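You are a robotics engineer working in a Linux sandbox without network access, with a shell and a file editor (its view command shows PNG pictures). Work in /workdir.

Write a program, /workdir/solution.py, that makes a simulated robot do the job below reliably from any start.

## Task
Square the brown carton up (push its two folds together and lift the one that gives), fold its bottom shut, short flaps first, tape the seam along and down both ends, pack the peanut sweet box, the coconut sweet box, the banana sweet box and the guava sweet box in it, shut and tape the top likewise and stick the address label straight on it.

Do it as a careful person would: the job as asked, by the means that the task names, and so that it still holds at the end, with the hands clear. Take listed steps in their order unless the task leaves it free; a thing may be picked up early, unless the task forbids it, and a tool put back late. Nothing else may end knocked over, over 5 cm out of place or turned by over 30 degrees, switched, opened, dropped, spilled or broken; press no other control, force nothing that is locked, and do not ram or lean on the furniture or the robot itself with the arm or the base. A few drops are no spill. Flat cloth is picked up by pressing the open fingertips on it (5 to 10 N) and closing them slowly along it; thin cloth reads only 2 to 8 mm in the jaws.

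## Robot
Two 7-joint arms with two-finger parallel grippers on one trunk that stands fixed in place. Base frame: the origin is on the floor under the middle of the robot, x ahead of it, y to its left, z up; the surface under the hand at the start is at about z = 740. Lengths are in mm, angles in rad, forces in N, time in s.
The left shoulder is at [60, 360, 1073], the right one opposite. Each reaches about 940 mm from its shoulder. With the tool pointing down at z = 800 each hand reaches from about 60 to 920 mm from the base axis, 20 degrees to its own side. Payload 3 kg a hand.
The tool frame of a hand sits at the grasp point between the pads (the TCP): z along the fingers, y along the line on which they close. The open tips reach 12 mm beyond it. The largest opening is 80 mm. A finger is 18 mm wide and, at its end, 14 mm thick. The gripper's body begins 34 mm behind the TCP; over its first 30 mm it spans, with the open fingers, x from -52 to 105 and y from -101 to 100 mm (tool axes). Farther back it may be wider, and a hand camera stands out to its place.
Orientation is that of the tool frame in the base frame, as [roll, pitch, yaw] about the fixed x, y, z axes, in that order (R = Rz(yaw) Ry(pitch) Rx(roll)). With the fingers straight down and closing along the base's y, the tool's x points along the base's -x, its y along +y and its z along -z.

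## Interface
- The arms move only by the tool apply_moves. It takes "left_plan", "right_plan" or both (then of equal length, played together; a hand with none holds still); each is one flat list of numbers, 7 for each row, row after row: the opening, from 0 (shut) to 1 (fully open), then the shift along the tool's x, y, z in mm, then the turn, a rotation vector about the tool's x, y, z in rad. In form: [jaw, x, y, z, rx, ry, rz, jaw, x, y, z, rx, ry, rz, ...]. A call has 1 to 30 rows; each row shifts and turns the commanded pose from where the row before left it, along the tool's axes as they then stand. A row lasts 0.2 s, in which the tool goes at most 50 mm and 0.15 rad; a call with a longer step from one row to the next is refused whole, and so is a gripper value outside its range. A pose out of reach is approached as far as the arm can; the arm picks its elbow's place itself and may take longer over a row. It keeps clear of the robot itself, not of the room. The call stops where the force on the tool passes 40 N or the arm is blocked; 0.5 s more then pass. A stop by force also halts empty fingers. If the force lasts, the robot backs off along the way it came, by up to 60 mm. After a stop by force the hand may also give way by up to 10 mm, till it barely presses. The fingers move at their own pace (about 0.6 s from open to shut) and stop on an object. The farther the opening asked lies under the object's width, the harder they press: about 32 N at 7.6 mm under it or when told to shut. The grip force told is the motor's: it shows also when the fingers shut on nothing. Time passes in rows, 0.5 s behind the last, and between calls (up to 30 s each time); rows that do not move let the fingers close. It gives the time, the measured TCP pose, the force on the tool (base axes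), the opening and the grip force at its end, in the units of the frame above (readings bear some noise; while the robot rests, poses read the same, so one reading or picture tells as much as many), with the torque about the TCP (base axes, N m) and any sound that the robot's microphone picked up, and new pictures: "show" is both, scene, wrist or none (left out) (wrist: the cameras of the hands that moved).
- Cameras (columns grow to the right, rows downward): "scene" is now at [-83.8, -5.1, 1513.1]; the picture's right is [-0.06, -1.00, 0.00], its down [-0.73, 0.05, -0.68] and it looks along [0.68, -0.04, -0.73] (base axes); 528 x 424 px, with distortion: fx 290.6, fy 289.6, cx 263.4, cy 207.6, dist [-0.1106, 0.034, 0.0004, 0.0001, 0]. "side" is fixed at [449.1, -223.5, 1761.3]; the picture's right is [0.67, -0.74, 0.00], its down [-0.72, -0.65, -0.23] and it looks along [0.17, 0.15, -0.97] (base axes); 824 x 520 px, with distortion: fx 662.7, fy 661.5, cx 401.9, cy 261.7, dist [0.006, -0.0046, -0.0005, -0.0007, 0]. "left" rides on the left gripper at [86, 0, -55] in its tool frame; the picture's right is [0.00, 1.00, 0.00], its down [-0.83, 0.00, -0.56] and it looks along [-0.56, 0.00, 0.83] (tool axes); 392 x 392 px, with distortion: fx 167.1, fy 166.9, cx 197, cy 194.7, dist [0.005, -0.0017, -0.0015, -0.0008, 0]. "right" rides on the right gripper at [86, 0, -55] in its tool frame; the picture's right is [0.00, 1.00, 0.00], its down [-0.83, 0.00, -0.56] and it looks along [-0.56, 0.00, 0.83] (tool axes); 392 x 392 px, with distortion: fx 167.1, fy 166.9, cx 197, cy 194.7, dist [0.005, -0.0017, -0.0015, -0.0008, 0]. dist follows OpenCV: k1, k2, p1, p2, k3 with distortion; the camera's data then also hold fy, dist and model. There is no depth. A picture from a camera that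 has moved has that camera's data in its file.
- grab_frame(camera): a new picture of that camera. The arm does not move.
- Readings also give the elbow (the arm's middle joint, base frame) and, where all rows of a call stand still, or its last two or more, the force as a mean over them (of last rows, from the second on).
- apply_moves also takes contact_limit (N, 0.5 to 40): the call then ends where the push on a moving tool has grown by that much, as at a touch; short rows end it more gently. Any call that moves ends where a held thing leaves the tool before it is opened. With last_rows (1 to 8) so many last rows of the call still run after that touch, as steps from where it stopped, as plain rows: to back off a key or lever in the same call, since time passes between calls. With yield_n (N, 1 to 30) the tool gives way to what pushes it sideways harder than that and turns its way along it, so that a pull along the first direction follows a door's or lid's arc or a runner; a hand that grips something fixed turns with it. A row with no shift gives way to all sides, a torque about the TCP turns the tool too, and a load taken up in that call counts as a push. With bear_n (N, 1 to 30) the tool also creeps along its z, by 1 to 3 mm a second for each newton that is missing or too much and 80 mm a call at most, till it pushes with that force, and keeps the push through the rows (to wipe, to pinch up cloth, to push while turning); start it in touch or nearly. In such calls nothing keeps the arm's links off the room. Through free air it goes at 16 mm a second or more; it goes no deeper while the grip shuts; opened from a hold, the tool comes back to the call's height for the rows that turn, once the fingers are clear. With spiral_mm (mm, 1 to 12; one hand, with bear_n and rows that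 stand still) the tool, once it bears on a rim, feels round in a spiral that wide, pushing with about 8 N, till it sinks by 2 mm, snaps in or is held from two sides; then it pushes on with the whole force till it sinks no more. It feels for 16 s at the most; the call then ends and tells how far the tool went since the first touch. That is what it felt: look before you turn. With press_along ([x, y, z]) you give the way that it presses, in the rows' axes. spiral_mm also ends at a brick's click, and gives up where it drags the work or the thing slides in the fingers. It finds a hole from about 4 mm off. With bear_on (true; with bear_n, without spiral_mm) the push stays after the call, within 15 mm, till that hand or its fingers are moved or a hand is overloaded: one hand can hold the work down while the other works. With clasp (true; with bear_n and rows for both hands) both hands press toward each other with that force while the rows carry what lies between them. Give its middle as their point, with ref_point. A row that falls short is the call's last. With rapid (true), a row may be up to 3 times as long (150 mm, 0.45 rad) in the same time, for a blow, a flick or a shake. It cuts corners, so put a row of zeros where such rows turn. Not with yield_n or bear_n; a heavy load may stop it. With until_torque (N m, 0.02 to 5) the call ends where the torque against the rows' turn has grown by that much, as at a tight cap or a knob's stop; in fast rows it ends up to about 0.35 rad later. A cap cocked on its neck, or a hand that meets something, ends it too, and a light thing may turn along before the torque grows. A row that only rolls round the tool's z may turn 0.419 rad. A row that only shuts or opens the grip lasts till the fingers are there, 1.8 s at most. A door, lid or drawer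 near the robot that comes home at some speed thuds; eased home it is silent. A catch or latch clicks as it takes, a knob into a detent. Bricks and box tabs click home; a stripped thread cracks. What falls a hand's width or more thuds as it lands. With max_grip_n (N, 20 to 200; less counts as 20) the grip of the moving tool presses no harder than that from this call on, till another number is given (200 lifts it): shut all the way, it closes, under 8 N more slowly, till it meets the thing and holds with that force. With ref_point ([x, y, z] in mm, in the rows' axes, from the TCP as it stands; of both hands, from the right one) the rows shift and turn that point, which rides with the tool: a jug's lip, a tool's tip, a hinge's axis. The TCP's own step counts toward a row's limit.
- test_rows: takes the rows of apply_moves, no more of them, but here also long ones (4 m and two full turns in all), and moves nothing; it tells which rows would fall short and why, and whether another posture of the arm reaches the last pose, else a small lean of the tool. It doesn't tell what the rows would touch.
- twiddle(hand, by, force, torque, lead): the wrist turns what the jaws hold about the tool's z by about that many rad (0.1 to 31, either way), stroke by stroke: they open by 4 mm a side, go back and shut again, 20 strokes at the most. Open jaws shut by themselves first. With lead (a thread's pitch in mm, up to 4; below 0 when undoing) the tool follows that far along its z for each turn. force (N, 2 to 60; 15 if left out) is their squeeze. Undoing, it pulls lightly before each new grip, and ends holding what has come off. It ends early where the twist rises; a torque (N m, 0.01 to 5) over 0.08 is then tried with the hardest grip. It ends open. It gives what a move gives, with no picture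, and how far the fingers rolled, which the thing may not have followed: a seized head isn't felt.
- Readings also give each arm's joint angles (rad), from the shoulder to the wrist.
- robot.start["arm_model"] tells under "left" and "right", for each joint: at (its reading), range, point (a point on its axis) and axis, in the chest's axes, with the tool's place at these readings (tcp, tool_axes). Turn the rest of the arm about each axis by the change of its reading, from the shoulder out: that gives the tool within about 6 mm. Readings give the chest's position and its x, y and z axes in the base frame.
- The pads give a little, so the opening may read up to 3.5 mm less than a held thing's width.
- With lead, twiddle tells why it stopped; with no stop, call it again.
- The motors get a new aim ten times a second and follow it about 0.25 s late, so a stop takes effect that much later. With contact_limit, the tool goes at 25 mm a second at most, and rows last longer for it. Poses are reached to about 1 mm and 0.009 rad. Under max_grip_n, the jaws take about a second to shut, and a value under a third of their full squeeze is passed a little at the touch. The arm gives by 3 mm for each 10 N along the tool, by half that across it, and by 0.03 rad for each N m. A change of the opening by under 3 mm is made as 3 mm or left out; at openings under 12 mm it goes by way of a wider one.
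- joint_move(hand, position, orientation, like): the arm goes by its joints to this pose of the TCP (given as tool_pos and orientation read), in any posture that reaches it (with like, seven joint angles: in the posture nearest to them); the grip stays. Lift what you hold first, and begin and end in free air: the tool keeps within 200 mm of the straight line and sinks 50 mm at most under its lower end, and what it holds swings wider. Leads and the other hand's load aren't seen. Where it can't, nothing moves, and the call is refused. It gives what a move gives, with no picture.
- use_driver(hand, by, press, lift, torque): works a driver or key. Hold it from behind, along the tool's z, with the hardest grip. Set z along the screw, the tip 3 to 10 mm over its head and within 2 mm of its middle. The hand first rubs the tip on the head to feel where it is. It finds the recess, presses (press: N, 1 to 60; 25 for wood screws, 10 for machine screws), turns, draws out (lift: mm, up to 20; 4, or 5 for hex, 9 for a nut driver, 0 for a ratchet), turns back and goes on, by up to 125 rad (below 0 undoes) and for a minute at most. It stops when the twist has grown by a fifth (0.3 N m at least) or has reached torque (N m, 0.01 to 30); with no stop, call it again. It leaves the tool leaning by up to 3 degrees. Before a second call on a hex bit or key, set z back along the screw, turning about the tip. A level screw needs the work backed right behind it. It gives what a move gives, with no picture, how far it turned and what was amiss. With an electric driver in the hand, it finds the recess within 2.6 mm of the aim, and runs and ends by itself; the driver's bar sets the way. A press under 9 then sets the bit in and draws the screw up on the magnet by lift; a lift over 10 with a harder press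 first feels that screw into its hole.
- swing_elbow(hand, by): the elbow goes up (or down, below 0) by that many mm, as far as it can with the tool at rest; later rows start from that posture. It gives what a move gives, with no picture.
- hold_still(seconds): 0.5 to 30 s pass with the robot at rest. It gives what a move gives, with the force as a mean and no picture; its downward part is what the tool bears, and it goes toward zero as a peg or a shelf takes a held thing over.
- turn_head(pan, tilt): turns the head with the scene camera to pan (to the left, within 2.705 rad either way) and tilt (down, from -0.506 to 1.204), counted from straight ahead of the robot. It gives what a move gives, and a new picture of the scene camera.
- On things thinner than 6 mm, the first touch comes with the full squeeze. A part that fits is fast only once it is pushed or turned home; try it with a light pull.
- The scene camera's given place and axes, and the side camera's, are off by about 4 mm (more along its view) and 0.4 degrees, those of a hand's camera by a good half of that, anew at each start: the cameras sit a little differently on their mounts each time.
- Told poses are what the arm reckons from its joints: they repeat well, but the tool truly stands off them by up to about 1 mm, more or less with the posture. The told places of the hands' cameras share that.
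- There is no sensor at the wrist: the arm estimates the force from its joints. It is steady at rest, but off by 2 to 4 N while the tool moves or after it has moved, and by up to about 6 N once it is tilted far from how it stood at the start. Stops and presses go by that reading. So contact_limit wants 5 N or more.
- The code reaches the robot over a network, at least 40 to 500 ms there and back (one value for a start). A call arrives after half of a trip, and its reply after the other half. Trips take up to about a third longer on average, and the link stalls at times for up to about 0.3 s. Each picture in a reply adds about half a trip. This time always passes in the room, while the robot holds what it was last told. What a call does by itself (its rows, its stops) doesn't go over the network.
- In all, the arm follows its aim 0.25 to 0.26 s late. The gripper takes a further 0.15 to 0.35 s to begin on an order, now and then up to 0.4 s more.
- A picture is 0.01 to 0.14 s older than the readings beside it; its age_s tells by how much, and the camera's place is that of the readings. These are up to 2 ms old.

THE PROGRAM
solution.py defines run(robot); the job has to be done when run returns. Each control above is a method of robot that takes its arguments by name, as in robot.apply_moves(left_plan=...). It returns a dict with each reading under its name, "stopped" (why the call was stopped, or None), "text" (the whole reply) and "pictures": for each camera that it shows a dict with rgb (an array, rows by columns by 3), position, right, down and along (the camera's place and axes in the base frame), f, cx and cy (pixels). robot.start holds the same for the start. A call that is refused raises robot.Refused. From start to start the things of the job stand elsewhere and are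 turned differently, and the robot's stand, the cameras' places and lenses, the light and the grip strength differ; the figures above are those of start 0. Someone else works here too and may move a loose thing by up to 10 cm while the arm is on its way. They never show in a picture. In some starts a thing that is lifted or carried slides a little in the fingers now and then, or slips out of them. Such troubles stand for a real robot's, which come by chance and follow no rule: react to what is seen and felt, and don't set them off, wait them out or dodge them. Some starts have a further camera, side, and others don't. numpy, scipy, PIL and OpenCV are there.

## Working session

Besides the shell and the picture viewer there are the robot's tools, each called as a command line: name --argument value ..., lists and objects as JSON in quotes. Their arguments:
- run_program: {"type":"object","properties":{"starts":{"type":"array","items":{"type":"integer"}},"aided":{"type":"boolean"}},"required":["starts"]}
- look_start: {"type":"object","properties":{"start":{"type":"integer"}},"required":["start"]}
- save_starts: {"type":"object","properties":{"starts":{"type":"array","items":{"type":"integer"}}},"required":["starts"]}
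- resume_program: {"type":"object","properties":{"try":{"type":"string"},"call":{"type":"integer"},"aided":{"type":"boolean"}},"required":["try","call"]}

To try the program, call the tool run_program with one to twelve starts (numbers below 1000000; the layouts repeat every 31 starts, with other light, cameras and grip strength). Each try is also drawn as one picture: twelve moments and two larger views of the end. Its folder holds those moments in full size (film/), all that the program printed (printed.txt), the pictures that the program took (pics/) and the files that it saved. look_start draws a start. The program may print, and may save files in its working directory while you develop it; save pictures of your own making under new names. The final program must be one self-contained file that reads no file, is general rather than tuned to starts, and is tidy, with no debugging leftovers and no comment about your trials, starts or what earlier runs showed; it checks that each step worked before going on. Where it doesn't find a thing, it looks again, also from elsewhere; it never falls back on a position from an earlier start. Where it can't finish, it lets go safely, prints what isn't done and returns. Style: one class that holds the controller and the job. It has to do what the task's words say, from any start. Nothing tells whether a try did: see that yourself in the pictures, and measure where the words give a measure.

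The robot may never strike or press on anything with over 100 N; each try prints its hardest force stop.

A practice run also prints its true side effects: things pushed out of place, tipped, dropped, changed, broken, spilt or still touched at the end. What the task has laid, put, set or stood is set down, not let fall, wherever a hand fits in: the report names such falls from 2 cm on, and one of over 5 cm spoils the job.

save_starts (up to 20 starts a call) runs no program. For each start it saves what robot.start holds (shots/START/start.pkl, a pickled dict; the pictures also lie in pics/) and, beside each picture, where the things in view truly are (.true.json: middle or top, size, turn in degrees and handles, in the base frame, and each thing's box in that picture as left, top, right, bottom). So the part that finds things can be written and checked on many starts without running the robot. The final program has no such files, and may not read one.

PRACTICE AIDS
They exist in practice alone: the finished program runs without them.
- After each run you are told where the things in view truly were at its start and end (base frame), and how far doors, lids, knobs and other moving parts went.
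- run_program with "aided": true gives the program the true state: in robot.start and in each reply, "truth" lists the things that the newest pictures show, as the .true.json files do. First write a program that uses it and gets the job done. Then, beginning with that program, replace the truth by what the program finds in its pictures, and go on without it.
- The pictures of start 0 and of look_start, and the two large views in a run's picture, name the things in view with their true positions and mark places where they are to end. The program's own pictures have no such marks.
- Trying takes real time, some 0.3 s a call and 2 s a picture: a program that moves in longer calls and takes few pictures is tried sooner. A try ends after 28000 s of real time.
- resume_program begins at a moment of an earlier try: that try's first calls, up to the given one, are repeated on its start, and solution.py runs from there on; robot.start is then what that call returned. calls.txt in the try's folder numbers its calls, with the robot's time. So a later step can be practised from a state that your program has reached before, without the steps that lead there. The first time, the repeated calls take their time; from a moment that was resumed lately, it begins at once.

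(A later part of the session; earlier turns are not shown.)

```bash
cd /workdir && cat src/d_square.py
```

```text
    # ---------------------------------------------------------------- squaring the carton up

    def room(self, points):
        """How far the points stay from the feeder, the gun and the poster."""
        return min(box_distance(points, *box) for name, box in self.things.items() if name not in (*SWEETS, 'flat'))

    def in_the_way(self, points):
        return [name for name in self.loose if box_distance(points, self.places[name], SWEETS[name]) < 8]

    def choose_spots(self):
        """Settles where the carton stands and where it is squared up: in reach, and with few boxes in the way."""
        def merit(points, spare_reach, cleared=()):
            return min(self.room(points), spare_reach, 20) - 4 * len(set(self.in_the_way(points)) - set(cleared))

        def low(frame):
            points = place(frame, self.hand_points)
            return points[points[:, 2] < TABLE + FEEDER[2] + 20]

        def standing(x, y):
            palms = [low(self.palm(hand, level(x, y, 0), quarter, angle, away, 8 * (angle > 0))) for hand in HANDS
                     for quarter in (0, 1) for angle in (0, 30, 60, 90) for away in (-5, 14)]
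            points = np.vstack([footprint(level(x, y, 0), 240, 190), footprint(level(x, y, 0), 190, 250), *palms])
            return merit(points, 815 - np.hypot(x - 5, y - 360)) - abs(x - np.clip(self.edge + 110, 560, 620)) / 20, (x, y), points

        def lying(x, y):
            flat = level(x, y, -90)
            _, left, right, opened = self.squaring_poses(flat)
            pairs = [(left(-118, 1), right(270, 4)), *map(opened, (35, 42, 50, 58, 65, 95))]
            poses = [entry for pair in pairs for entry in zip(HANDS, pair)] + [('left', shift(pairs[-1][0], 25 * Y))]
            tube = vec(x, y + HALF_WIDTH - CARRY)
            stops = [tube, np.maximum(tube, (575, -260)), self.spot]
            points = np.vstack([footprint(shift(flat, -10 * Y), 440, 260), *[low(frame) for _, frame in poses],
                                *[footprint(level(*at, 0), 260, 240) for a, b in zip(stops, stops[1:]) for at in np.linspace(a, b, 3)]])
            effort = np.linalg.norm(flat[:2, 3] - self.places['flat'][:2, 3]) / 50 + 6 * (x < 560)
            return merit(points, min(slack(*entry) for entry in poses), self.in_the_way(standing_points)) - effort, flat, stops[1], points

        least = max(505, self.edge + 85)
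        _, self.spot, standing_points = max((standing(x, y) for x in least + np.arange(0, 61, 15) for y in range(-270, -59, 15)), key=first)
        xs = np.arange(max(440, self.edge + 85), max(600, self.edge + 161), 25)
        _, self.flat_spot, self.tube_spot, points = max((lying(x, y) for x in xs for y in range(-380, -119, 20)), key=first)
        self.reserved = np.vstack([points, standing_points])

    def sliding_way(self, start, goal, room):
        """A short way of frames along which a thing slides from start to goal; room tells how freely it passes a way."""
        yaw, turn = heading(start[:3, 0]), wrap(heading(goal[:3, 0]) - heading(start[:3, 0]))
        ends = vec((*start[:2, 3], yaw), (*goal[:2, 3], yaw + turn))

        def frames(stops):
            return [level(*numbers, start[2, 3]) for a, b in zip(stops, stops[1:])
                    for numbers in np.linspace(a, b, int(np.abs((b - a) / (20, 20, 6)).max()) + 2)[1:]]

        middle = ends.mean(0)
        vias = [(x, y) for x in middle[0] + np.arange(-120, 121, 40) for y in middle[1] + np.arange(-120, 121, 40) if x > self.edge + 50]
        stops = [[ends[0], vec(*via, yaw + a * turn), vec(*via, yaw + b * turn), ends[1]]
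                 for via in vias for a, b in ((0, 1), (0, 0), (1, 1), (0.5, 0.5))]
        return [start, *max(map(frames, [ends, *stops]), key=lambda way: min(room(way), 15) - len(way) / 5)]

    def drag(self, way, height):
        """Presses the right fingertips on the middle of the carton and slides it along the table by these frames."""
        turn = wrap(heading(way[-1][:3, 0]) - heading(way[0][:3, 0]))
        touch = pose(way[0][:3, 3] + (height + 12) * UP, tool(-turn / 2 - abs(turn) / 4))
        self.move(right=self.way_to('right', shift(touch, 70 * UP), 1.0))
        self.move(right=shift(touch, 7 * UP), step=8, spare=['flat'], contact_limit=TOUCH)
        if 'flat' in self.things:
            self.confirm('flat', 'right')
            self.forget('flat')
        self.press('right', 12, 18)
        touch = np.linalg.inv(way[0]) @ self.target['right']
        way = [*way[1:], way[-1] @ pose((0, 0, 0), spin(UP, 0.08 * turn + np.clip(0.6 * turn, -4, 4)))]
        self.move(right=[frame @ touch for frame in way], step=8, turn=4)
        self.nudge('right', 60 * UP)

    def lay_flat(self):
        """Slides the flat carton to where it is squared, with its bottom flaps toward the robot."""
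        outline = lattice(vec(-184, -127, 5), vec(184, 127, 5.1), 30)
        outline = outline[(np.abs(outline[:, :2]) == (184, 127)).any(1) & (outline[:, 2] == 5)]
        for _ in range(8):
            flat = self.find('flat')
            way = self.sliding_way(flat, self.flat_spot, lambda frames: self.room(np.vstack([place(frame, outline) for frame in frames])))
            swept = np.vstack([self.reserved, *[footprint(frame, 370, 260) for frame in way[2::2]]])
            self.needed = np.vstack([swept, footprint(flat, 370, 260)])
            awkward = [name for name in SWEETS if name in self.in_the_way(swept) or self.later_room(name, self.places[name]) < 5]
            if awkward:
                self.clear_boxes(awkward)
            elif np.less(offset(flat, self.flat_spot), (12, 4)).all():
                self.forget('flat')
                return flat
            else:
                self.drag(way, 10)
                self.note_place('flat', way[-1])
        raise Trouble('the flat carton does not slide')

    def squaring_poses(self, flat, sag=0.0):
        """Functions that give the hands' poses for squaring up the flat carton, in the frame of its lower long wall.

        The left fingertips, which hang lower than aimed by sag, skim the table.
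        """
        frame, yaw, wall = shift(flat, -HALF_WIDTH * flat[:3, 0]), heading(flat[:3, 0]), 2 * HALF_WIDTH

        def left(x, z, pitch=0.0):
            orientation = tool(yaw, pitch)
            return pose(place(frame, (x, 0, z + sag + 18 * sin(pitch))) - orientation @ (-9, 0, 12), orientation)

        def right(x, z, tilt=15, finger=HOOK):
            orientation = spin(frame[:3, 0], -tilt) @ tool(yaw + 135)
            return pose(place(frame, (x, 20 if finger is HOOK else -36, z)) - orientation @ finger, orientation)

        def opened(angle):
            """Both hands with the short walls at angle; the left one keeps its body off the rising wall."""
            squeeze, carry = np.interp(angle, [10, 25, 40], [14, 1, 0]), np.interp(angle, [25, 65], [0, CARRY])
            pitch = np.interp(angle, [35, 65], [0, 22])
            body = place(np.linalg.inv(frame) @ left(-HALF_LENGTH, 1, pitch), self.hand_points)
            body = body[body[:, 2] < wall]
            depth = ((body[:, 0] + HALF_LENGTH) * sin(angle) - (body[:, 2] - BOARD) * cos(angle) + BOARD).max() / sin(angle)
            return (left(-HALF_LENGTH - max(0, depth) * (angle > 45) + squeeze + carry, np.interp(angle, [15, 25, 45], [2, 4, 6]), pitch),
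                    right(HALF_LENGTH + wall * cos(angle) + BOARD * sin(angle) - squeeze + carry, max(4, wall * sin(angle) - 5)))

        return frame, left, right, opened

    def square_up(self):
        """Pushes the folds together, lifts the right one, and bends the open tube past square so that it stays."""
        flat = self.lay_flat()
        frame, left, right, _ = self.squaring_poses(flat)
        self.move(left=self.way_to('left', left(-115, 30), 0.75), right=self.way_to('right', right(267, 30), 1.0))
        self.move(left=left(-115, 6), right=right(267, 6), step=5, contact_limit=TOUCH)
        self.confirm('flat', *HANDS)
        _, left, right, opened = self.squaring_poses(flat, self.press('left', 8, 12) - left(-115, 0)[2, 3])

        def both(angles, step):
            lefts, rights = zip(*map(opened, angles))
            self.move(left=list(lefts), right=list(rights), step=step)

        def squeeze():
            return (self.force('right') - self.force('left')) @ frame[:3, 0] / 2

        self.move(left=[left(-115, 2), left(-91, 2)], right=[right(267, 4), right(241, 4)], step=3)
        if squeeze() < 16:
            raise Trouble('the folds are not between the fingers')
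        self.move(right=[opened(5)[1], opened(10)[1]], step=2)
        both((15, 20, 25), 4)
        both((30, 35, 40), 8)
        if squeeze() > 14:
            raise Trouble('the carton does not open')
        both(range(45, 96, 5), 8)
        self.bend_tube(frame, right)

    def bend_tube(self, frame, right):
        """Takes the open tube over with one fingertip on its top, leans it far past square and lets it come back."""
        x, wall = place(np.linalg.inv(frame) @ self.target['right'], THUMB)[0], 2 * HALF_WIDTH

        def top(angle, lead, depth):
            return right(x + wall * (cos(angle) - cos(92)) - lead, 2 * BOARD + wall * sin(angle) - depth, -4, THUMB)

        self.move(right=right(x, 151.5, 8, THUMB), step=3, turn=3)
        self.move(left=[shift(self.target['left'], -out * frame[:3, 0] + up * UP) for out, up in ((15, 0), (60, 60), (160, 200))])
        self.move(right=right(x, 152, -4, THUMB), turn=4)
        self.move(right=[top(a, np.interp(a, [90, 105], [0, 4]), np.interp(a, [100, 134], [5, 1])) for a in np.linspace(92, 134, 8)], step=16)
        self.wait(20)
        self.move(right=[top(angle, 0, 0) for angle in np.linspace(134, 88, 8)] + [top(88, 0, -40)], step=16)
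        self.centre, self.along = place(frame, (CARRY, 0, HALF_WIDTH + BOARD)), frame[:3, 0]
        _, yaw, (angle,) = self.fit_carton(HANDS, (tube_shape, heading(self.along), [85]))
        self.along = spin(UP, yaw) @ X
        if abs(angle - 90) > 20:
            raise Trouble('the carton does not stay square')

    @staticmethod
    def pinch(frame, hinge, inward):
        """The pose in which the right hand pinches a long flap; hinge and the way toward it are given in frame."""
        return frame @ pose(hinge - 66 * inward, aim(cos(25) * inward + sin(25) * X, cos(25) * X - sin(25) * inward))

    def upright_pinch(self, x, y, yaw, rise=0):
        """The pose in which the right hand holds the standing tube, whose heading is counted from 180."""
        return self.pinch(level(x, y, 180 + yaw, TABLE + LONG_HINGE + FLAP + rise), vec(10, HALF_WIDTH + BOARD / 2, LONG_HINGE), -UP)

    def take_flap(self, way):
        self.move(right=way[:-2])
        self.move(right=way[-2:], step=20)
        if not 2.5 < self.grip('right', 0, max_grip_n=200) < 6:
            raise Trouble('the flap is not between the fingers')

    def carry_tube(self, yaw):
        """Turns the hanging tube from this heading and stands it on its spot."""
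        start, goal = vec(*self.centre[:2], yaw), vec(*self.spot, 0)
        self.move(right=[self.upright_pinch(*numbers, 20) for numbers in np.linspace(start, goal, 4)[1:]], step=20, turn=5)
        self.centre[:2], self.along = self.spot, X
        self.move(right=self.upright_pinch(*goal, 5), step=4)
        self.grip('right', 0.5)
        self.move(right=self.target['right'] @ pose((0, 0, -70)))

    def tip_up(self, yaw, angle):
        """Takes the lying tube by its upper bottom flap and stands it up, or slides it to where the hand can do so."""
        tube = level(*self.centre[:2], yaw, TABLE + HALF_WIDTH + BOARD)
        grasp = self.pinch(tube, vec(HALF_WIDTH * cos(angle), -LONG_HINGE, HALF_WIDTH * sin(angle) + 1.5), cos(22) * Y - sin(22) * UP)
        ready = shift(grasp, -28 * tube[:3, 1])
        approach = [*self.way_to('right', shift(ready, 45 * UP), 1.0), ready, grasp]
        tipping = [shift(turn_about(grasp, tube[:3, 3], -tube[:3, 0], turn), np.interp(turn, [0, 15, 45], [0, 45, 75]) * UP)
                   for turn in (5, 10, 15, 30, 45, 60, 70)]
        if self.reachable(right=approach + tipping):
            self.take_flap(approach)
            self.move(right=tipping, step=15, turn=4)
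            self.carry_tube(yaw + 180)
        else:
            self.drag([tube, level(*self.tube_spot, -90, tube[2, 3])], BOARD - HALF_WIDTH + 2 * HALF_WIDTH * sin(angle))
            self.centre[:2], self.along, self.tube_spot = self.tube_spot, -Y, self.tube_spot + 15

    def stand_up(self):
        """Stands the tube on its top flaps at its spot, its length pointing ahead."""
        height = TABLE + LONG_HINGE + FLAP
        for _ in range(6):
            yaw = heading(self.along)
            standing, yaw, angles = self.fit_carton(HANDS, (tube_shape, wrap(yaw + 90, 180) - 90, [85]), (carton_shape(height), yaw, [0] * 4))
            self.along = spin(UP, yaw) @ X
            if standing and np.linalg.norm(self.centre[:2] - self.spot) < 18 and abs(wrap(yaw, 180)) < 4:
                self.centre[2], self.along, self.flaps = height, spin(UP, wrap(yaw, 180)) @ X, [0] * 4
                return
            self.park(*HANDS)
            if standing:
                yaw = wrap(yaw - 45, 180) + 45
                grasp = self.upright_pinch(*self.centre[:2], yaw)
                self.take_flap([*self.way_to('right', grasp @ pose((0, 0, -70)), 0.7, 1080), grasp @ pose((0, 0, -40)), grasp])
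                self.nudge('right', 20 * UP, step=5)
                self.carry_tube(yaw)
            else:
                self.tip_up(yaw, angles[0])
        raise Trouble('the carton does not stand on its spot')
```

```bash
cd /workdir && cat src/e_flaps.py src/f_late.py
```

```text
    # ---------------------------------------------------------------- the flaps

    def spread_flaps(self):
        """Bends both long flaps outward so that the hands can dip between them."""
        across = np.cross(UP, self.along)

        def push(hand, angle):
            outward = SIDE[hand] * across
            point, _ = on_flap(self.centre + HALF_WIDTH * outward + LONG_HINGE * UP, outward, angle, 56)
            orientation = aim(-cos(25) * UP - sin(25) * outward, outward)
            return pose(point - orientation @ vec(9, 0, 12), orientation)

        self.move(**{h: [(shift(push(h, -20), 70 * UP), 0.6), push(h, -20)] for h in HANDS})
        self.move(**{h: [push(h, angle) for angle in range(-10, 81, 10)] for h in HANDS}, step=6)
        self.wait(3)
        self.move(**{h: [push(h, 60), push(h, 40), shift(push(h, 30), 120 * UP)] for h in HANDS}, step=20)
        self.check_carton([-42, -42, 0, 0])

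    def fold_short_flaps(self):
        """Bends both short flaps in, past level. The hands pass beside each other if the arms would meet."""
        outward, across = {'left': -self.along, 'right': self.along}, np.cross(UP, self.along)

        def push(hand, angle, back=0, apart=0):
            hinge = self.centre + (HALF_LENGTH + BOARD / 2) * outward[hand] + SHORT_HINGE * UP
            point, normal = on_flap(hinge, -outward[hand], angle, np.interp(angle, [0, 55, 85], [62, 55, 42]))
            point += np.interp(angle, [30, 75], [0, apart]) * SIDE[hand] * across
            lean = 30 if hand == 'left' else np.interp(angle, [0, 20, 80], [2, 8, 15])
            return touching(tool(heading(-outward[hand]), lean), point + back * normal, normal)

        def folding(apart):
            return {h: [push(h, angle, 0, apart) for angle in range(0, 106, 15)] for h in HANDS}

        aside = -130 * across + 50 * UP
        self.move(right=pose(self.centre + (60, -200, 250), tool(90)))
        self.move(**{h: [(shift(push(h, 0, 20), 90 * UP if h == 'left' else aside), 0.0), push(h, 0, 20)] for h in HANDS})
        self.move(**{h: push(h, 0, 6) for h in HANDS}, step=15)
        apart = next((apart for apart in (0, 8, 16) if self.reachable(**folding(apart))), 24)
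        self.move(**folding(apart), step=6)
        self.wait(12)
        self.move(**{h: [push(h, 80, 0, apart), push(h, 60, 0, apart), push(h, 45, 10, apart), shift(push(h, 45, 10, apart), 70 * UP)]
                     for h in HANDS}, step=20)
        self.move(left=shift(self.target['left'], 200 * Y), right=pose(self.centre + (30, -200, 250), tool(90)))
        self.check_carton([*self.flaps[:2], 63, 63])

    def fold_long_flaps(self):
        """The right hand keeps the short flaps down until the left long flap lies over them."""
        across = np.cross(UP, self.along)

        def push(hand, angle, back=0):
            outward = SIDE[hand] * across
            hinge = self.centre + (HALF_WIDTH + BOARD / 2) * outward + LONG_HINGE * UP
            point, normal = on_flap(hinge, -outward, angle, np.interp(angle, [0, 25, 50, 80], [66, 64, 58, 50]))
            return touching(tool(heading(-outward), 35), point + back * normal, normal, 48)

        def fold(hand, back):
            ready = shift(push(hand, -60), back * SIDE[hand] * across)
            self.move(**{hand: [(shift(ready, 90 * UP), 0.6), ready]})
            self.move(**{hand: [push(hand, angle) for angle in range(-60, 51, 10)]}, step=6)

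        holder = pose(self.centre - 44 * across + (SHORT_HINGE - 2) * UP, tool(heading(across)))
        self.move(right=[(shift(holder, 150 * UP), 1.0), shift(holder, 70 * UP)])
        self.move(right=holder, step=8)
        fold('left', 22)
        self.move(right=shift(holder, 140 * UP))
        fold('right', 42)
        self.move(**{h: [push(h, angle) for angle in (60, 70, 80, 92)] for h in HANDS}, step=5)
        self.wait(8)
        self.move(**{h: [push(h, 70), push(h, 50), push(h, 35), shift(push(h, 35), 80 * UP)] for h in HANDS}, step=15)
        self.check_carton([53, 53, 90, 90])

    def hold_seam(self):
        """The left hand presses both long flaps shut near the robot's end of the seam."""
        hold = touching(tool(heading(self.along), 10), self.centre - 65 * self.along + LID * UP, UP, 80)
        self.move(left=[(shift(hold, 130 * UP), 1.0), shift(hold, 70 * UP)])
        rest = self.force('left')[2]
        self.move(left=shift(hold, 8 * UP), step=8)
        self.grip('left', 0.3)
        self.move(left=shift(hold, -7 * UP), step=3)
        if self.force('left')[2] - rest < 4:
            raise Trouble('the flaps are not under the fingers')

    # ---------------------------------------------------------------- the tape gun

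    def grip_gun(self, in_gun):
        grasp = self.gun @ in_gun
        self.move(right=self.way_to('right', shift(grasp, 45 * UP), 0.6))
        self.confirm('gun', 'right')
        self.move(right=grasp, step=10, spare=PARTS['gun'], contact_limit=TOUCH)
        self.confirm('gun', 'right')
        self.forget('gun')
        if not 19 < self.grip('right', 0, max_grip_n=200) < 26:
            raise Trouble('the handle of the tape gun is not between the fingers')

    def release_gun(self):
        self.grip('right', 0.6)
        self.nudge('right', 60 * UP)
        self.note_place('gun', self.gun)

    def slide_gun(self, goal):
        """Takes the lying gun by its handle and slides it to goal. Fingers that lean forward reach farther."""
        outline = np.vstack([place(frame, lattice(-vec(*size) / 2, vec(*size) / 2, 40)) for frame, size in parts_of('gun', np.eye(4)).values()])
        others = [self.carton_parts()['carton'], *[box for name, box in self.things.items() if name not in PARTS['gun']]]
        way = self.sliding_way(self.gun, goal, lambda frames: min(box_distance(np.vstack([place(frame, outline) for frame in frames]), *box)
                                                                  for box in others))
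        for yaw, pitch in ((0, 15), (0, 0), (180, 0)):
            in_gun = pose(GUN_GRIP, tool(yaw, pitch))
            if self.reachable(right=[*self.way_to('right', way[0] @ in_gun), *[frame @ in_gun for frame in way[2::2] + way[-1:]]]):
                self.grip_gun(in_gun)
                self.move(right=[frame @ in_gun for frame in way[1:]], step=10, turn=4)
                self.gun = goal
                self.release_gun()
                self.gun = self.find('gun')
                return
        raise Trouble('the tape gun lies out of reach')

    def fetch_gun(self):
        """Finds the gun, and slides it if it lies too far out or has left its place."""
        self.gun = goal = self.find('gun')
        self.in_gun = pose(GUN_GRIP, tool(0, np.interp(self.centre[0], [535, 565], [-20, -10])))
        if np.greater(offset(self.gun, self.gun_home), (120, 40)).any():
            goal = self.gun_home
        missing = 25 - slack('right', goal @ self.in_gun)
        if missing > 0:
            goal = shift(goal, (1.2 * missing + 8) * unit((shoulder('right') - goal[:3, 3]) * (1, 1, 0)))
        if goal is not self.gun:
            self.slide_gun(goal)
            self.find_carton()
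        self.park('right')

    def gun_way(self):
        """Stands the gun up beside the carton. Its nose stays on the table, or it would droop in the fingers."""
        upright = gun_frame(vec(max(600, self.edge + 50), min(self.centre[1] - 230, -470), 0), -UP, -X)
        rim = ROLLER + vec(*[(ROLLER_RADIUS * cos(a), ROLLER_RADIUS * sin(a), z) for a in range(0, 360, 15) for z in (-29, 27)])
        way = []
        for part in np.linspace(0, 1, 10):
            orientation = self.gun[:3, :3] @ cv2.Rodrigues(part * turn_between(self.gun, upright))[0]
            roller = (1 - part) * place(self.gun, ROLLER) + part * place(upright, ROLLER)
            frame = pose(roller - orientation @ ROLLER, orientation)
            rise = TABLE + np.interp(part, [0, 0.1, 0.7, 1], [0, 0.5, 1.5, 8]) - place(frame, rim)[:, 2].min()
            way.append(shift(frame, rise * UP) @ self.in_gun)
        return way

    def take_gun(self):
        """Stands the gun up, sets its roller on the table to learn how far it stands out of the fingers, and lifts it."""
        self.grip_gun(self.in_gun)
        way = self.gun_way()
        self.put_down['right'] = self.put_gun_down
        self.move(right=way[1:], step=20, turn=4)
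        self.in_gun = shift(self.in_gun, (way[-1][2, 3] - 8 - self.press('right', 7, 24)) * X)
        self.nudge('right', (self.centre[2] - TABLE + 88) * UP)

    def put_gun_down(self):
        way = self.gun_way()[::-1]
        over = shift(way[0], (self.centre[2] - TABLE + 80) * UP)
        self.nudge('right', max(0, self.centre[2] + LID + 30 - self.roller()[2]) * UP, step=20)
        self.move(right=[over, shift(way[0], 25 * UP)])
        self.move(right=way, step=20, turn=4)
        self.put_down.pop('right', None)
        self.release_gun()
        self.park('right')

    def return_gun(self):
        self.gun = self.find('gun')
        for _ in range(3):
            if np.less(offset(self.gun, self.gun_home), (20, 10)).all():
                return self.park('right')
            self.slide_gun(self.gun_home)
        raise Trouble('the tape gun does not go back to its place')

    def roller(self):
        return place(self.target['right'] @ np.linalg.inv(self.in_gun), ROLLER)

    def run_tape(self):
        """Rolls the tape up the far end, along the seam toward the robot and down the near end; tells whether it was heard to run on all three.

        The roller is aimed a few mm inside the card, and less so at the two edges, where it would jam. At the near end
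        the gun is tilted as far as the arm allows, so that the push does not twist it in the fingers.
        """
        across, end, wall = np.cross(UP, self.along), HALF_LENGTH + BOARD, HALF_LENGTH + BOARD + 3 - self.bite

        def at(along, up, tilt):
            roller = self.centre + along * self.along + (LID + up) * UP
            return gun_frame(roller, -sin(tilt) * self.along - cos(tilt) * UP, sin(tilt) * UP - cos(tilt) * self.along) @ self.in_gun

        def roll(*stages, step=5):
            self.heard = []
            self.move(right=[at(*stage) for stage in stages], step=step)
            return self.heard.count('rip')

        roll((end + 35, 50, -8), (end + 25, -47, -8), step=30)
        far = roll((end + 14, -47, -8), (wall, -44, -8), step=3) + roll((wall, 3, -8))
        roll((end + 2, 10, -8), (end - 2, 12, -8), step=3)
        top = roll((end - 12, 9.5, -8), (end - 22, 7.5, -8), (45, 7.5 - self.bite / 2, -8))
        side = touching(tool(heading(-across), 30), self.centre + 58 * across + LID * UP, UP, 80)
        lifted = shift(self.target['left'], 40 * UP)
        self.move(left=[lifted, shift(lifted, 120 * across), (shift(side, 40 * across + 40 * UP), 1.0), shift(side, 8 * UP)])
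        self.move(left=shift(side, -9 * UP), step=3)
        top += roll((-30, 7 - self.bite / 2, -18), (-end, 6, -45))
        away = [at(-end - 24, 10, -42), at(-end + 15, 70, -25)]
        tilt = next((tilt for tilt in (-66, -62, -58, -54)
                     if self.reachable(right=[at(-end - 11, 0, tilt), at(-end - 24, -44, tilt), *away])), -50)
        roll((-end - 10, 5, -50), (-end - 11, -1, tilt), step=3)
        near = roll((-end - 8, -9, tilt), (-wall - 2, -16, tilt), step=3) + roll((-wall - 2, -44, tilt))
        roll((-end - 22, -44, tilt))
        self.move(right=away, left=[shift(side, 40 * UP), shift(side, 150 * across + 100 * UP)], step=25)
        return far > 0 and top > 6 and near > 0

    def tape(self):
        self.fetch_gun()
        self.hold_seam()
        self.take_gun()
        laid = self.run_tape()
        self.flaps = [90] * 4
        self.park('left')
        self.put_gun_down()
        if not laid:
            self.bite = min(self.bite + 2, 3)
            raise Trouble('the tape does not come off the gun')
        self.check_carton([90] * 4)

    # ---------------------------------------------------------------- turning over

    @staticmethod
    def palm(hand, base, quarter, angle, away, clear):
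        """The pose in which a hand clasps the carton over base by its long wall, at angle into its first or second quarter turn.

        The fingertips only hold on card while they are nearly square to it.
        """
        start, lean, along, up = ((180, -10, -77, 40), (270, 15, -67, 56))[quarter]
        inward = -SIDE[hand] * Y
        outline = vec(*[(x, 0, z) for x in (-HALF_LENGTH - BOARD, HALF_LENGTH + BOARD) for z in (-LID, LONG_HINGE + FLAP)])
        orientation = spin(Y, start + angle) @ aim(cos(lean) * inward - sin(lean) * UP, UP)
        middle = (clear - (outline @ spin(Y, start + angle).T)[:, 2].min()) * UP
        point = middle + spin(Y, angle) @ (along, 0, up) - inward * (HALF_WIDTH + BOARD + away)
        return base @ pose(point - orientation @ vec(9 * np.sign(lean), 0, 12), orientation)

    def tip_over(self, quarter):
        """Clasps the carton, tips it away from the robot by a quarter turn and sets it straight on its spot."""
        start, goal, press = vec(*self.centre[:2], heading(self.along)), vec(*self.spot, 0), (-5, -8)[quarter]

        def at(hand, angle, away, clear):
            return self.palm(hand, level(*start + (goal - start) * angle / 90), quarter, angle, away, clear)

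        def both(*stages, **options):
            self.move(**{hand: [at(hand, *stage) for stage in stages] for hand in HANDS}, **options)

        self.move(**{hand: (at(hand, 0, 30, 70), 0.44) for hand in HANDS})
        both((0, 14, 20), (0, 10, 0))
        both((0, press, 0), step=3)
        if (self.force('left') - self.force('right'))[1] / 2 < 6:
            raise Trouble('the carton is not between the hands')
        both(*[(angle, press, 10) for angle in range(0, 91, 10)], step=15, turn=5)
        self.centre[:2], self.along, self.flaps = self.spot, X, None
        self.quarters.remove(quarter)
        room = min(self.clearance(at(hand, 90, away, 0), 0.44)[0] for hand in HANDS for away in (press, 12))
        rest = np.clip(8 - room, 0, 10)
        both((90, press, rest), (90, 4, rest), step=3)
        both((90, 12, rest), (90, 14, 25), (90, 30, 70))

    def turn_over(self):
        while self.quarters:
            self.tip_over(self.quarters[0])
        self.park(*HANDS)
        self.centre[2] = TABLE + LID
        self.check_carton([0] * 4)
```

```bash
cd /workdir && cat src/g_pack.py src/h_label.py src/y_run.py src/z_tail.py; cat dev.py aid.py exp/full.py
```

```text
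    # ---------------------------------------------------------------- the sweet boxes

    def box_room(self, name, frame):
        """How far a box at this place stays from the other things and from the table's edges."""
        outline = place(frame, lattice(-vec(*SWEETS[name]) / 2, vec(*SWEETS[name]) / 2))
        edges = [frame[0, 3] - self.edge - 10, self.left_edge - frame[1, 3] - 15]
        return min(edges + [box_distance(outline, *thing) for other, thing in self.things.items() if other != name])

    def grasp(self, name, box, pitches, things=None):
        """The best way to take a box by its long sides with the hand at one of these pitches."""
        length, width, height = SWEETS[name]
        found = []
        for yaw, pitch, play in product(wrist_yaw('left', heading(box[:3, 0]) + vec(0, 180)), pitches, (22, 14)):
            offset, jaw = length / 2 - 10 if pitch < 0 else -7, (width + play) / 80
            frame = pose(box[:3, 3] + spin(UP, yaw) @ vec(offset, 0, height / 2 + 1), tool(yaw, pitch))
            room = min(self.clearance(shift(frame, rise * UP), jaw, [name], things)[0] for rise in (0, 20, 45, 70, 100))
            room = min(room, slack('left', frame) + 3, 190 + yaw, 95 - yaw)
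            merit = min(room, 12) + play / 10 - abs(yaw + 60) / 100 - abs(pitch) / 10
            found.append((merit, SimpleNamespace(room=room, frame=frame, jaw=jaw, pitch=pitch)))
        return max(found, key=first)[1]

    def later_room(self, name, box):
        """The clearance with which a box at this place can be taken once the open carton stands at its spot."""
        gone = ('flat', *list(SWEETS)[:list(SWEETS).index(name)])
        things = {other: thing for other, thing in self.things.items() if other not in gone}
        return self.grasp(name, box, [PACKING_PITCH[name]], {**parts_of('carton', level(*self.spot, 0)), **things}).room

    def free_sweet(self, name):
        """Presses the fingertips on a box that is hemmed in or far off and slides it to where it can be taken."""
        def ease(frame):
            return min(self.clearance(frame, 0.2, [name])[0] - 4, slack('left', frame))

        box = self.places[name]
        top, outward = box[:3, 3] + SWEETS[name][2] / 2 * UP, heading(box[:3, 3] - shoulder('left'))
        touch = max((touching(tool(outward + turn, pitch), top - back * spin(UP, outward) @ X, UP, 16)
                     for back in (0, 14) for pitch in (0, 10) for turn in (0, -30, 30, -60, 60, -90, 90)), key=lambda frame: min(ease(frame), 10))
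        for margin, distance, direction in product((10, 6), range(20, 200, 15), range(0, 360, 12)):
            by = distance * spin(UP, direction) @ X
            least_room, least_ease = min(self.box_room(name, box) - 1, margin - 4), min(ease(touch) - 1, margin - 6)
            if (all(self.box_room(name, shift(box, part * by)) > least_room and ease(shift(touch, part * by)) > least_ease
                    for part in np.linspace(1, 0, distance // 15, endpoint=False))
                    and self.grasp(name, shift(box, by), ASIDE_PITCHES).room > margin):
                self.move(left=self.way_to('left', shift(touch, 50 * UP), 0.2))
                self.move(left=shift(touch, 6 * UP), step=8, spare=[name], contact_limit=TOUCH)
                self.confirm(name, 'left')
                self.press('left', 7, 14, spare=[name])
                self.nudge('left', by, step=8, spare=[name])
                self.nudge('left', 100 * UP, spare=[name])
                return self.note_place(name, shift(box, by))
        raise Trouble(f'there is no room to take the {name} sweet box')

    def take_sweet(self, name, pitches, make_room):
        """Picks a box up with the left hand and gives the hand's pitch."""
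        for _ in range(4):
            grasp = self.grasp(name, self.find(name), pitches)
            if grasp.room >= 5:
                break
            make_room(name)
        else:
            raise Trouble(f'the {name} sweet box cannot be picked up')
        self.move(left=self.way_to('left', shift(grasp.frame, 70 * UP), grasp.jaw), spare=[name])
        self.confirm(name, 'left')
        self.move(left=grasp.frame, step=8, spare=[name], contact_limit=TOUCH)
        self.confirm(name, 'left')
        if abs(self.grip('left', 0, max_grip_n=20, spare=[name]) + 1 - SWEETS[name][1]) > 4:
            raise Trouble(f'the {name} sweet box is not between the fingers')
        self.forget(name)
        self.put_down['left'] = partial(self.set_down, name, self.places[name], grasp)
        self.nudge('left', 110 * UP)
        return grasp.pitch

    def set_down(self, name, box, grasp):
        """Sets the held box on the table."""
        self.move(left=self.way_to('left', shift(grasp.frame, 60 * UP), height=1000 if 'carton' in self.things else 880), spare=PARTS['carton'])
        self.move(left=grasp.frame, step=8)
        self.put_down.pop('left', None)
        self.grip('left', grasp.jaw)
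        self.nudge('left', 80 * UP)
        self.note_place(name, box)

    def free_place(self, name, pitch):
        """The nearest place that the carton does not need and from which a box can easily be taken again."""
        now = self.places[name]
        places = [level(x, y, yaw, now[2, 3]) for x in np.arange(self.edge + 60, 850, 25)
                  for y in np.arange(-150, self.left_edge - 65, 25) for yaw in (0, -45, -90, -135)]
        places = [frame for frame in places if box_distance(self.needed, frame, SWEETS[name]) > 25]
        places.sort(key=lambda frame: np.linalg.norm(frame[:3, 3] - now[:3, 3]))
        for gap in (36, 24, 14):
            for frame in places:
                if self.box_room(name, frame) > gap and min(self.grasp(name, frame, [pitch]).room, self.later_room(name, frame)) > gap / 2:
                    return frame
        raise Trouble(f'there is no free place for the {name} sweet box')

    def set_aside(self, name):
        pitch = self.take_sweet(name, ASIDE_PITCHES, self.free_sweet)
        goal = self.free_place(name, pitch)
        self.set_down(name, goal, self.grasp(name, goal, [pitch]))

    def clear_boxes(self, names):
        """Sets the boxes aside that are in the carton's way or would be hard to take later, the one that is easiest to take first."""
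        self.park('right')
        while names:
            name = max(names, key=lambda name: self.grasp(name, self.places[name], ASIDE_PITCHES).room)
            names.remove(name)
            self.set_aside(name)
        self.park('left')

    def put_sweet(self, name, end, base):
        """Lowers the held box into the far (end 1) or near (end -1) half of the carton, onto the height base."""
        width, height = SWEETS[name][1:]
        tilted = PACKING_PITCH[name] < 0
        orientation = tool(heading(end * self.along), 6 if tilted else 0)

        def at(out, z):
            return pose(vec(*(self.centre + end * out * self.along)[:2], z), orientation)

        out, low = (55, TABLE + 61) if tilted else (45, base + height - 4)
        self.move(left=self.way_to('left', at(40, 990)))
        self.move(left=[at(40, 930), at(40, 862), at(out, 838)], step=12, spare=PARTS['carton'])
        self.move(left=at(out, low), step=5, spare=PARTS['carton'])
        self.put_down.pop('left')
        self.grip('left', (width + 12) / 80, spare=PARTS['carton'])
        self.move(left=[at(out, 838), at(40, 862)], step=15, spare=PARTS['carton'])
        self.move(left=at(40, 1020), spare=PARTS['carton'])

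    def lies_inside(self, name, end, base):
        """Tells, looking in from above, whether a box lies in its half of the carton."""
        view = self.look_at('left', vec(*(self.centre + end * 45 * self.along)[:2], base), 300)
        shape = box_shape((*SWEETS[name][:2], 0), base + SWEETS[name][2])
        starts = [(*(self.centre + end * out * self.along)[:2], heading(self.along)) for out in (25, 45, 60)]
        (x, y, _), match = fit([view], [name, BANDS[name]], shape, starts, (6, 6, 6))
        return match > 0.2 and box_distance(vec(x, y, TABLE + 50), *self.things['carton']) < -10

    def pack(self, name):
        """Adds a box to one of two piles. The lower ones are held tilted, so that they reach down to the floor."""
        index = list(SWEETS).index(name)
        end, base = (-1) ** index, TABLE + 2 * BOARD + (list(SWEETS.values())[index - 2][2] if index > 1 else 0)
        self.things.update(self.carton_parts())
        self.needed = footprint(self.things['carton'][0], 260, 300)
        if name in self.things or not self.lies_inside(name, end, base):
            self.take_sweet(name, [PACKING_PITCH[name]], self.set_aside)
            self.find_carton('right')
            self.things.update(self.carton_parts())
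            self.put_sweet(name, end, base)
            if not self.lies_inside(name, end, base):
                raise Trouble(f'the {name} sweet box is not seen in the carton')
        self.forget('carton')
        if self.loose == [name]:
            self.park('left')
            self.find_carton()
        self.loose.remove(name)

    # ---------------------------------------------------------------- the label

    def take_label(self):
        """Pinches the end of the label that stands over the feeder's edge and draws it off."""
        label = self.find('label')
        ahead = label[:3, 0]
        orientation = aim(cos(35) * ahead - sin(35) * UP, np.cross(UP, ahead))
        pinch = pose(place(label, (13 - LABEL[0] / 2, 0, 2)) - 12 * orientation[:, 2], orientation)
        del self.things['label']
        self.move(left=self.way_to('left', shift(pinch, 10 * UP - 30 * ahead), 0.3, 950))
        self.confirm('label', 'left')
        self.move(left=[shift(pinch, -25 * ahead), pinch], step=5, spare=['feeder'], contact_limit=TOUCH)
        self.confirm('label', 'left')
        if not 0.15 < self.grip('left', 0, max_grip_n=200) < 1.5:
            raise Trouble('the label is not between the fingers')
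        self.move(left=shift(pinch, -90 * orientation[:, 2]), step=5, spare=['feeder'])
        self.nudge('left', 130 * UP)

    def lay_label(self):
        """Lays the label beside the seam, free end first."""
        self.take_label()
        self.find_carton('right')
        across = np.cross(UP, self.along)
        orientation = aim(cos(38) * self.along - sin(38) * UP, across)

        def at(angle, back=0):
            tips = self.centre + 38 * across + (40 - back - 87 * cos(angle)) * self.along + (LID + 87 * sin(angle)) * UP
            return pose(tips - 12 * orientation[:, 2], orientation)

        self.move(left=[shift(at(45), 80 * UP), shift(at(45), 15 * UP)])
        self.move(left=[at(angle) for angle in (45, 35, 25, 15, 11)], step=4)
        self.grip('left', 0.12)
        self.move(left=shift(at(11, 30), 8 * UP), step=3)
        self.nudge('left', 100 * UP)
        self.find_stuck_label()

    def find_stuck_label(self):
        """The frame of the label on the carton."""
        top = self.centre + LID * UP
        starts = [(*top[:2] + (x, y), heading(self.along)) for x in (-30, 0, 30) for y in (0, 38)]
        (x, y, yaw), match = fit([self.look_at('left', top, 260)], ['white'], box_shape((*LABEL, 0), top[2]), starts, (6, 6, 4))
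        if match < 0.3:
            raise Trouble('the label is not seen on the carton')
        return level(x, y, yaw, top[2])

    def press_label(self):
        """Dabs the label on from end to end."""
        self.find_carton()
        self.park('right')
        label = self.find_stuck_label()
        dabs = [touching(tool(heading(label[:3, 0]), 5), place(label, (along, 0, 0)), UP, 24) for along in (40, 20, 0, -20, -40)]
        self.move(left=[(shift(dabs[0], 70 * UP), 0.3), shift(dabs[0], 12 * UP)])
        for dab in dabs:
            self.move(left=[shift(dab, 8 * UP), shift(dab, -5 * UP), None, None, shift(dab, 8 * UP)], step=4)
        skew = wrap(heading(self.find_stuck_label()[:3, 0]) - heading(self.along), 180)
        self.park('left')
        if abs(skew) > 8:
            print(f'The label sits askew by {abs(skew):.0f} degrees.')

    # ---------------------------------------------------------------- the job

    def steps(self):
        def shut(side):
            return [(f'fold the short {side} flaps', self.fold_short_flaps), (f'fold the long {side} flaps', self.fold_long_flaps),
                    (f'tape the {side}', self.tape)]

        return [('find the things', self.survey), ('square the carton up', self.square_up), ('stand it up', self.stand_up),
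                ('spread the bottom flaps', self.spread_flaps), *shut('bottom'),
                ('turn the carton over', self.turn_over), ('spread the top flaps', self.spread_flaps),
                *[(f'pack the {name} sweet box', partial(self.pack, name)) for name in SWEETS], *shut('top'),
                ('put the tape gun back', self.return_gun), ('lay the label on', self.lay_label), ('press the label on', self.press_label)]

    def persist(self, step):
        """Tries a step until it works, backing off and looking again after each trouble; gives the last trouble if it never does."""
        trouble = None
        for _ in range(TRIES):
            try:
                if trouble and self.flaps:
                    self.find_carton()
                step()
                return None
            except (Trouble, self.robot.Refused) as error:
                trouble = error
                self.retreat()
        return trouble

    def run(self):
        steps = self.steps()
        for index, (_, step) in enumerate(steps):
            trouble = self.persist(step)
            if trouble:
                print(f'Not done ({trouble}):', ', '.join(words for words, _ in steps[index:]))
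                return
        print('The carton is packed, taped and labelled.')


def run(robot):
    CartonPacker(robot).run()

import pickle, os, base64, sys, builtins
np.set_printoptions(suppress=True, precision=1, linewidth=220)
CK = None
LAST = {}
NOW = SimpleNamespace(s=None, step='', brief=[], fit=None)
def log(*a, **k):
    with open('out.txt', 'a') as f: builtins.print(*a, **k, file=f)
def print(*a): log(*a); builtins.print(*a)
def where(skip=('move', 'nudge', 'grip', 'both', 'roll', '_move', '__init__', '_fit', '<listcomp>', 'fold')):
    f = sys._getframe(1); out = []
    while f and len(out) < 2:
        if f.f_code.co_name not in skip: out.append(f'{f.f_code.co_name}:{f.f_lineno}')
        f = f.f_back
    return '<'.join(out)
class Trouble(Exception):
    def __init__(e, text):
        super().__init__(text); s = NOW.s
        short = text.replace('; the commanded pose is now the measured one', '').replace('(the readings are from after the stop)', '').replace('\n', ' ')
        log('TROUBLE', s.robot.n, where(), short)
        for h in HANDS: log('   ', h, s.measured(h)[:3, 3], s.reading[h + '_joint angles'])
        NOW.brief.append(f'[{NOW.step} #{s.robot.n} {where().split("<")[0]} {short[:75]}]')
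        s.checkpoint(f'trouble{len(NOW.brief)}')
class Count:
    def __init__(s, r, n): s._r, s.n, s.start, s.Refused = r, n, r.start, r.Refused
    def __getattr__(s, k):
        f = getattr(s._r, k)
        def g(**kw):
            s.n += 1
            try: return f(**kw)
            except s.Refused as e:
                log('REFUSED', k, e); NOW.brief.append(f'[{NOW.step} refused {k} {str(e)[:60]}]'); raise
        return g
_plain_fit = fit
def _fit(views, names, shape, starts, steps, margin=35):
    found, match = _plain_fit(views, names, shape, starts, steps, margin); NOW.fit = found, match
    w = where()
    if w.startswith('confirm'): log(f'  #{NOW.s.robot.n} {w} {names[0]} {found - starts[0]} {match:.2f}')
    elif not w.startswith(('calibrate', 'recognise')): log(f'  #{NOW.s.robot.n} {w} {names[0]} {found} {match:.2f}')
    return found, match
fit = _fit
class Dev(CartonPacker):
    truth = {}
    def carton_views(s, hands):
        s.truth = {}
        return super().carton_views(hands)
    def move(s, left=None, right=None, **k):
        n = len(s.all_heard)
        try: super().move(left, right, **k)
        finally:
            hs = [h for h, w in zip(HANDS, (left, right)) if w is not None]
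            with open('moves.txt', 'a') as f:
                f.write(f"{s.robot.n} t={s.reading['t']:.0f} {where()} " + ' '.join(f"{h[0]}{np.int32(s.measured(h)[:3, 3])} F{s.force(h)} g{s.gap(h)}" for h in hs) + ' ' + ' '.join(s.all_heard[n:]) + '\n')
    all_heard = []
    def take(s, o):
        t = o.get('truth')
        if o.get('heard'): s.all_heard += [w.strip() for w in str(o['heard']).split(',')]
        if t:
            s.truth = dict(s.truth)
            for k in (t['things'] if isinstance(t, dict) else t):
                s.truth[k['name']] = k; n = k['name']
                if 'centre' in k and (n.endswith('box') or n in ('red tape gun', 'label feeder', 'brown carton')):
                    c = np.array(k['centre']); old = LAST.setdefault(n, (c, 0)); LAST[n] = (c, o.get('t'))
                    if np.linalg.norm(c - old[0]) > 12 and c[2] < 800: log(f"  MOVED {n} {old[0]}@{old[1]} -> {c}@{o.get('t')} yaw {k['yaw']} tilt {k.get('tilt')}")
        with open('log.txt', 'a') as f:
            f.write(f"{s.robot.n} t={o.get('t')} " + ' | '.join(f"{h[0]} {o.get(h + '_tool_pos')} F{o.get(h + '_contact_force')} g{o.get(h + '_finger_gap')} q{o.get(h + '_joint angles')}" for h in HANDS) + f" {o.get('heard') or ''} {o.get('stopped') or ''}\n")
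        return super().take(o)
    def true_carton(s):
        t = {n[13:]: v for n, v in s.truth.items() if n.startswith('brown carton')}
        w = [v['now'] if 'back' not in n else 180 - v['now'] for n, v in t.items() if n.endswith('wall')]
        th = np.mean(w) if w else 90; e = vec(cos(th), 0, sin(th)); n = vec(-sin(th), 0, cos(th))
        mid = {'front': vec(0, 0, -1.75), 'back': 150 * e + vec(0, 0, 1.75), 'left': vec(-105, 0, 0) + 75 * e + 1.75 * n, 'right': vec(105, 0, 0) + 75 * e - 1.75 * n}
        A = []; B = []
        for k, v in t.items():
            p = k.split()
            if k == '': A.append(mid['front']); B.append(v['centre'])
            elif p[-1] == 'wall': A.append(mid[p[0]]); B.append(v['centre'])
            elif p[-1] == 'flap': A.append(mid[p[0]] + vec(0, (51 if p[0] in ('front', 'back') else 47) * (1 if p[1] == 'top' else -1), 0)); B.append(v['pivot'])
        if len(A) < 3: return None, th, ''
        A = np.array(A) - 75 * e; B = np.array(B, float)
        R = Rotation.align_vectors(B - B.mean(0), A - A.mean(0))[0].as_matrix(); c = B.mean(0) - R @ A.mean(0)
        sh = lambda n: ''.join(w[0] if w not in ('back', 'bottom') else {'back': 'k', 'bottom': 'B'}[w] for w in n.split()[:2])
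        return pose(c, np.c_[R[:, 0], -R[:, 2], R[:, 1]]), th, ' '.join(f"{sh(n)}={v['now']:.0f}" for n, v in sorted(t.items()) if n.endswith('flap'))
    def fit_carton(s, *a):
        r = super().fit_carton(*a)
        K, th, fl = s.true_carton() if s.truth else (None, 0, '')
        if K is not None: log(f'      err {s.centre - K[:3, 3]} {wrap(r[1] - heading(K[:3, 0]), 180):.1f} th={th:.0f} {fl}')
        return r
    def recognise(s, name, views, *a):
        ok = super().recognise(name, views, *a)
        t = s.truth.get({'gun': 'red tape gun', 'label': 'address label'}.get(name, name + ' sweet box')); f = s.places.get(name, np.eye(4))
        log(f'  #{s.robot.n} see', name, ok, '%.2f' % NOW.fit[1], f[:2, 3], '%.1f' % heading(f[:3, 0]), 'err %s %.1f' % (f[:2, 3] - t['centre'][:2], wrap(heading(f[:3, 0]) - t['yaw'], 90)) if t else '')
        return ok
    def choose_spots(s):
        super().choose_spots(); log('spots', s.flat_spot[:2, 3], vec(*s.spot), 'edge', s.edge, s.in_the_way(s.reserved))
    def gun_note(s, tag):
        s.truth = {}; s.picture('right'); t = s.truth.get('red tape gun')
        if not t: return
        G = np.linalg.inv(s.measured('right') @ np.linalg.inv(s.in_gun)); c, h = place(G, t['centre']), place(G, t['handles'][0])
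        log(f'  #{s.robot.n} gun', tag, 'in_gun', s.in_gun[:3, 3], 'centre', c, 'handle', h, 'droop %.1f' % np.degrees(np.arctan2(h[2] - c[2], c[0] - h[0])), s.reading['right_grip_force'])
    def take_gun(s):
        super().take_gun()
        if AIDED: s.gun_note('up')
    def run_tape(s):
        n = len(s.all_heard); ok = super().run_tape(); log('  tape', ok, ''.join(w[0] for w in s.all_heard[n:]))
        if AIDED: s.gun_note('after')
        return ok
    def lies_inside(s, *a):
        s.truth = {}; ok = super().lies_inside(*a)
        if s.truth: log('   ', [(n[:3], np.round(np.array(t['centre']) - s.centre * [1, 1, 0]).tolist(), t['yaw'], t.get('tilt')) for n, t in s.truth.items() if 'sweet' in n and np.linalg.norm(np.array(t['centre']) - s.centre) < 150])
        return ok
    def checkpoint(s, name):
        d = {k: v for k, v in s.__dict__.items() if k not in ('robot', 'reading', 'ck', 'truth', 'put_down', 'all_heard')}
        s.ck[name] = pickle.loads(pickle.dumps((s.robot.n, d)))
        pickle.dump(s.ck, open('ck.pkl', 'wb'))
    def named_steps(s):
        names = [getattr(f, '__name__', None) or f.args[0] for _, f in s.steps()]
        return [(n + '2' * (n in names[:i]), f) for i, (n, (_, f)) in enumerate(zip(names, s.steps()))]
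    def play(s, steps):
        for name, step in steps:
            NOW.step = name; s.checkpoint(name)
            log('STEP', name, 'call', s.robot.n, 't', round(s.reading['t']))
            if s.persist(step): return print(*NOW.brief[-7:], 'FAILED', name)
        s.checkpoint('end'); print(*NOW.brief[-7:], 'DONE')
def boot(robot):
    global AIDED
    n, d = pickle.loads(base64.b64decode(CK)) if CK else (0, {})
    s = Dev(Count(robot, n)); s.__dict__.update(d); s.ck = {}; NOW.s = s; AIDED = 'truth' in robot.start
    return s

def run(robot):
    s = boot(robot); todo = s.named_steps(); names = [n for n, _ in todo]
    if RESUME_TROUBLE():
        s.retreat()
        if s.flaps: s.find_carton()
    s.play(todo[names.index(FROM) if FROM else 0:names.index(UNTIL) + 1 if UNTIL else None])
def RESUME_TROUBLE(): return CKNAME.startswith('trouble')
```

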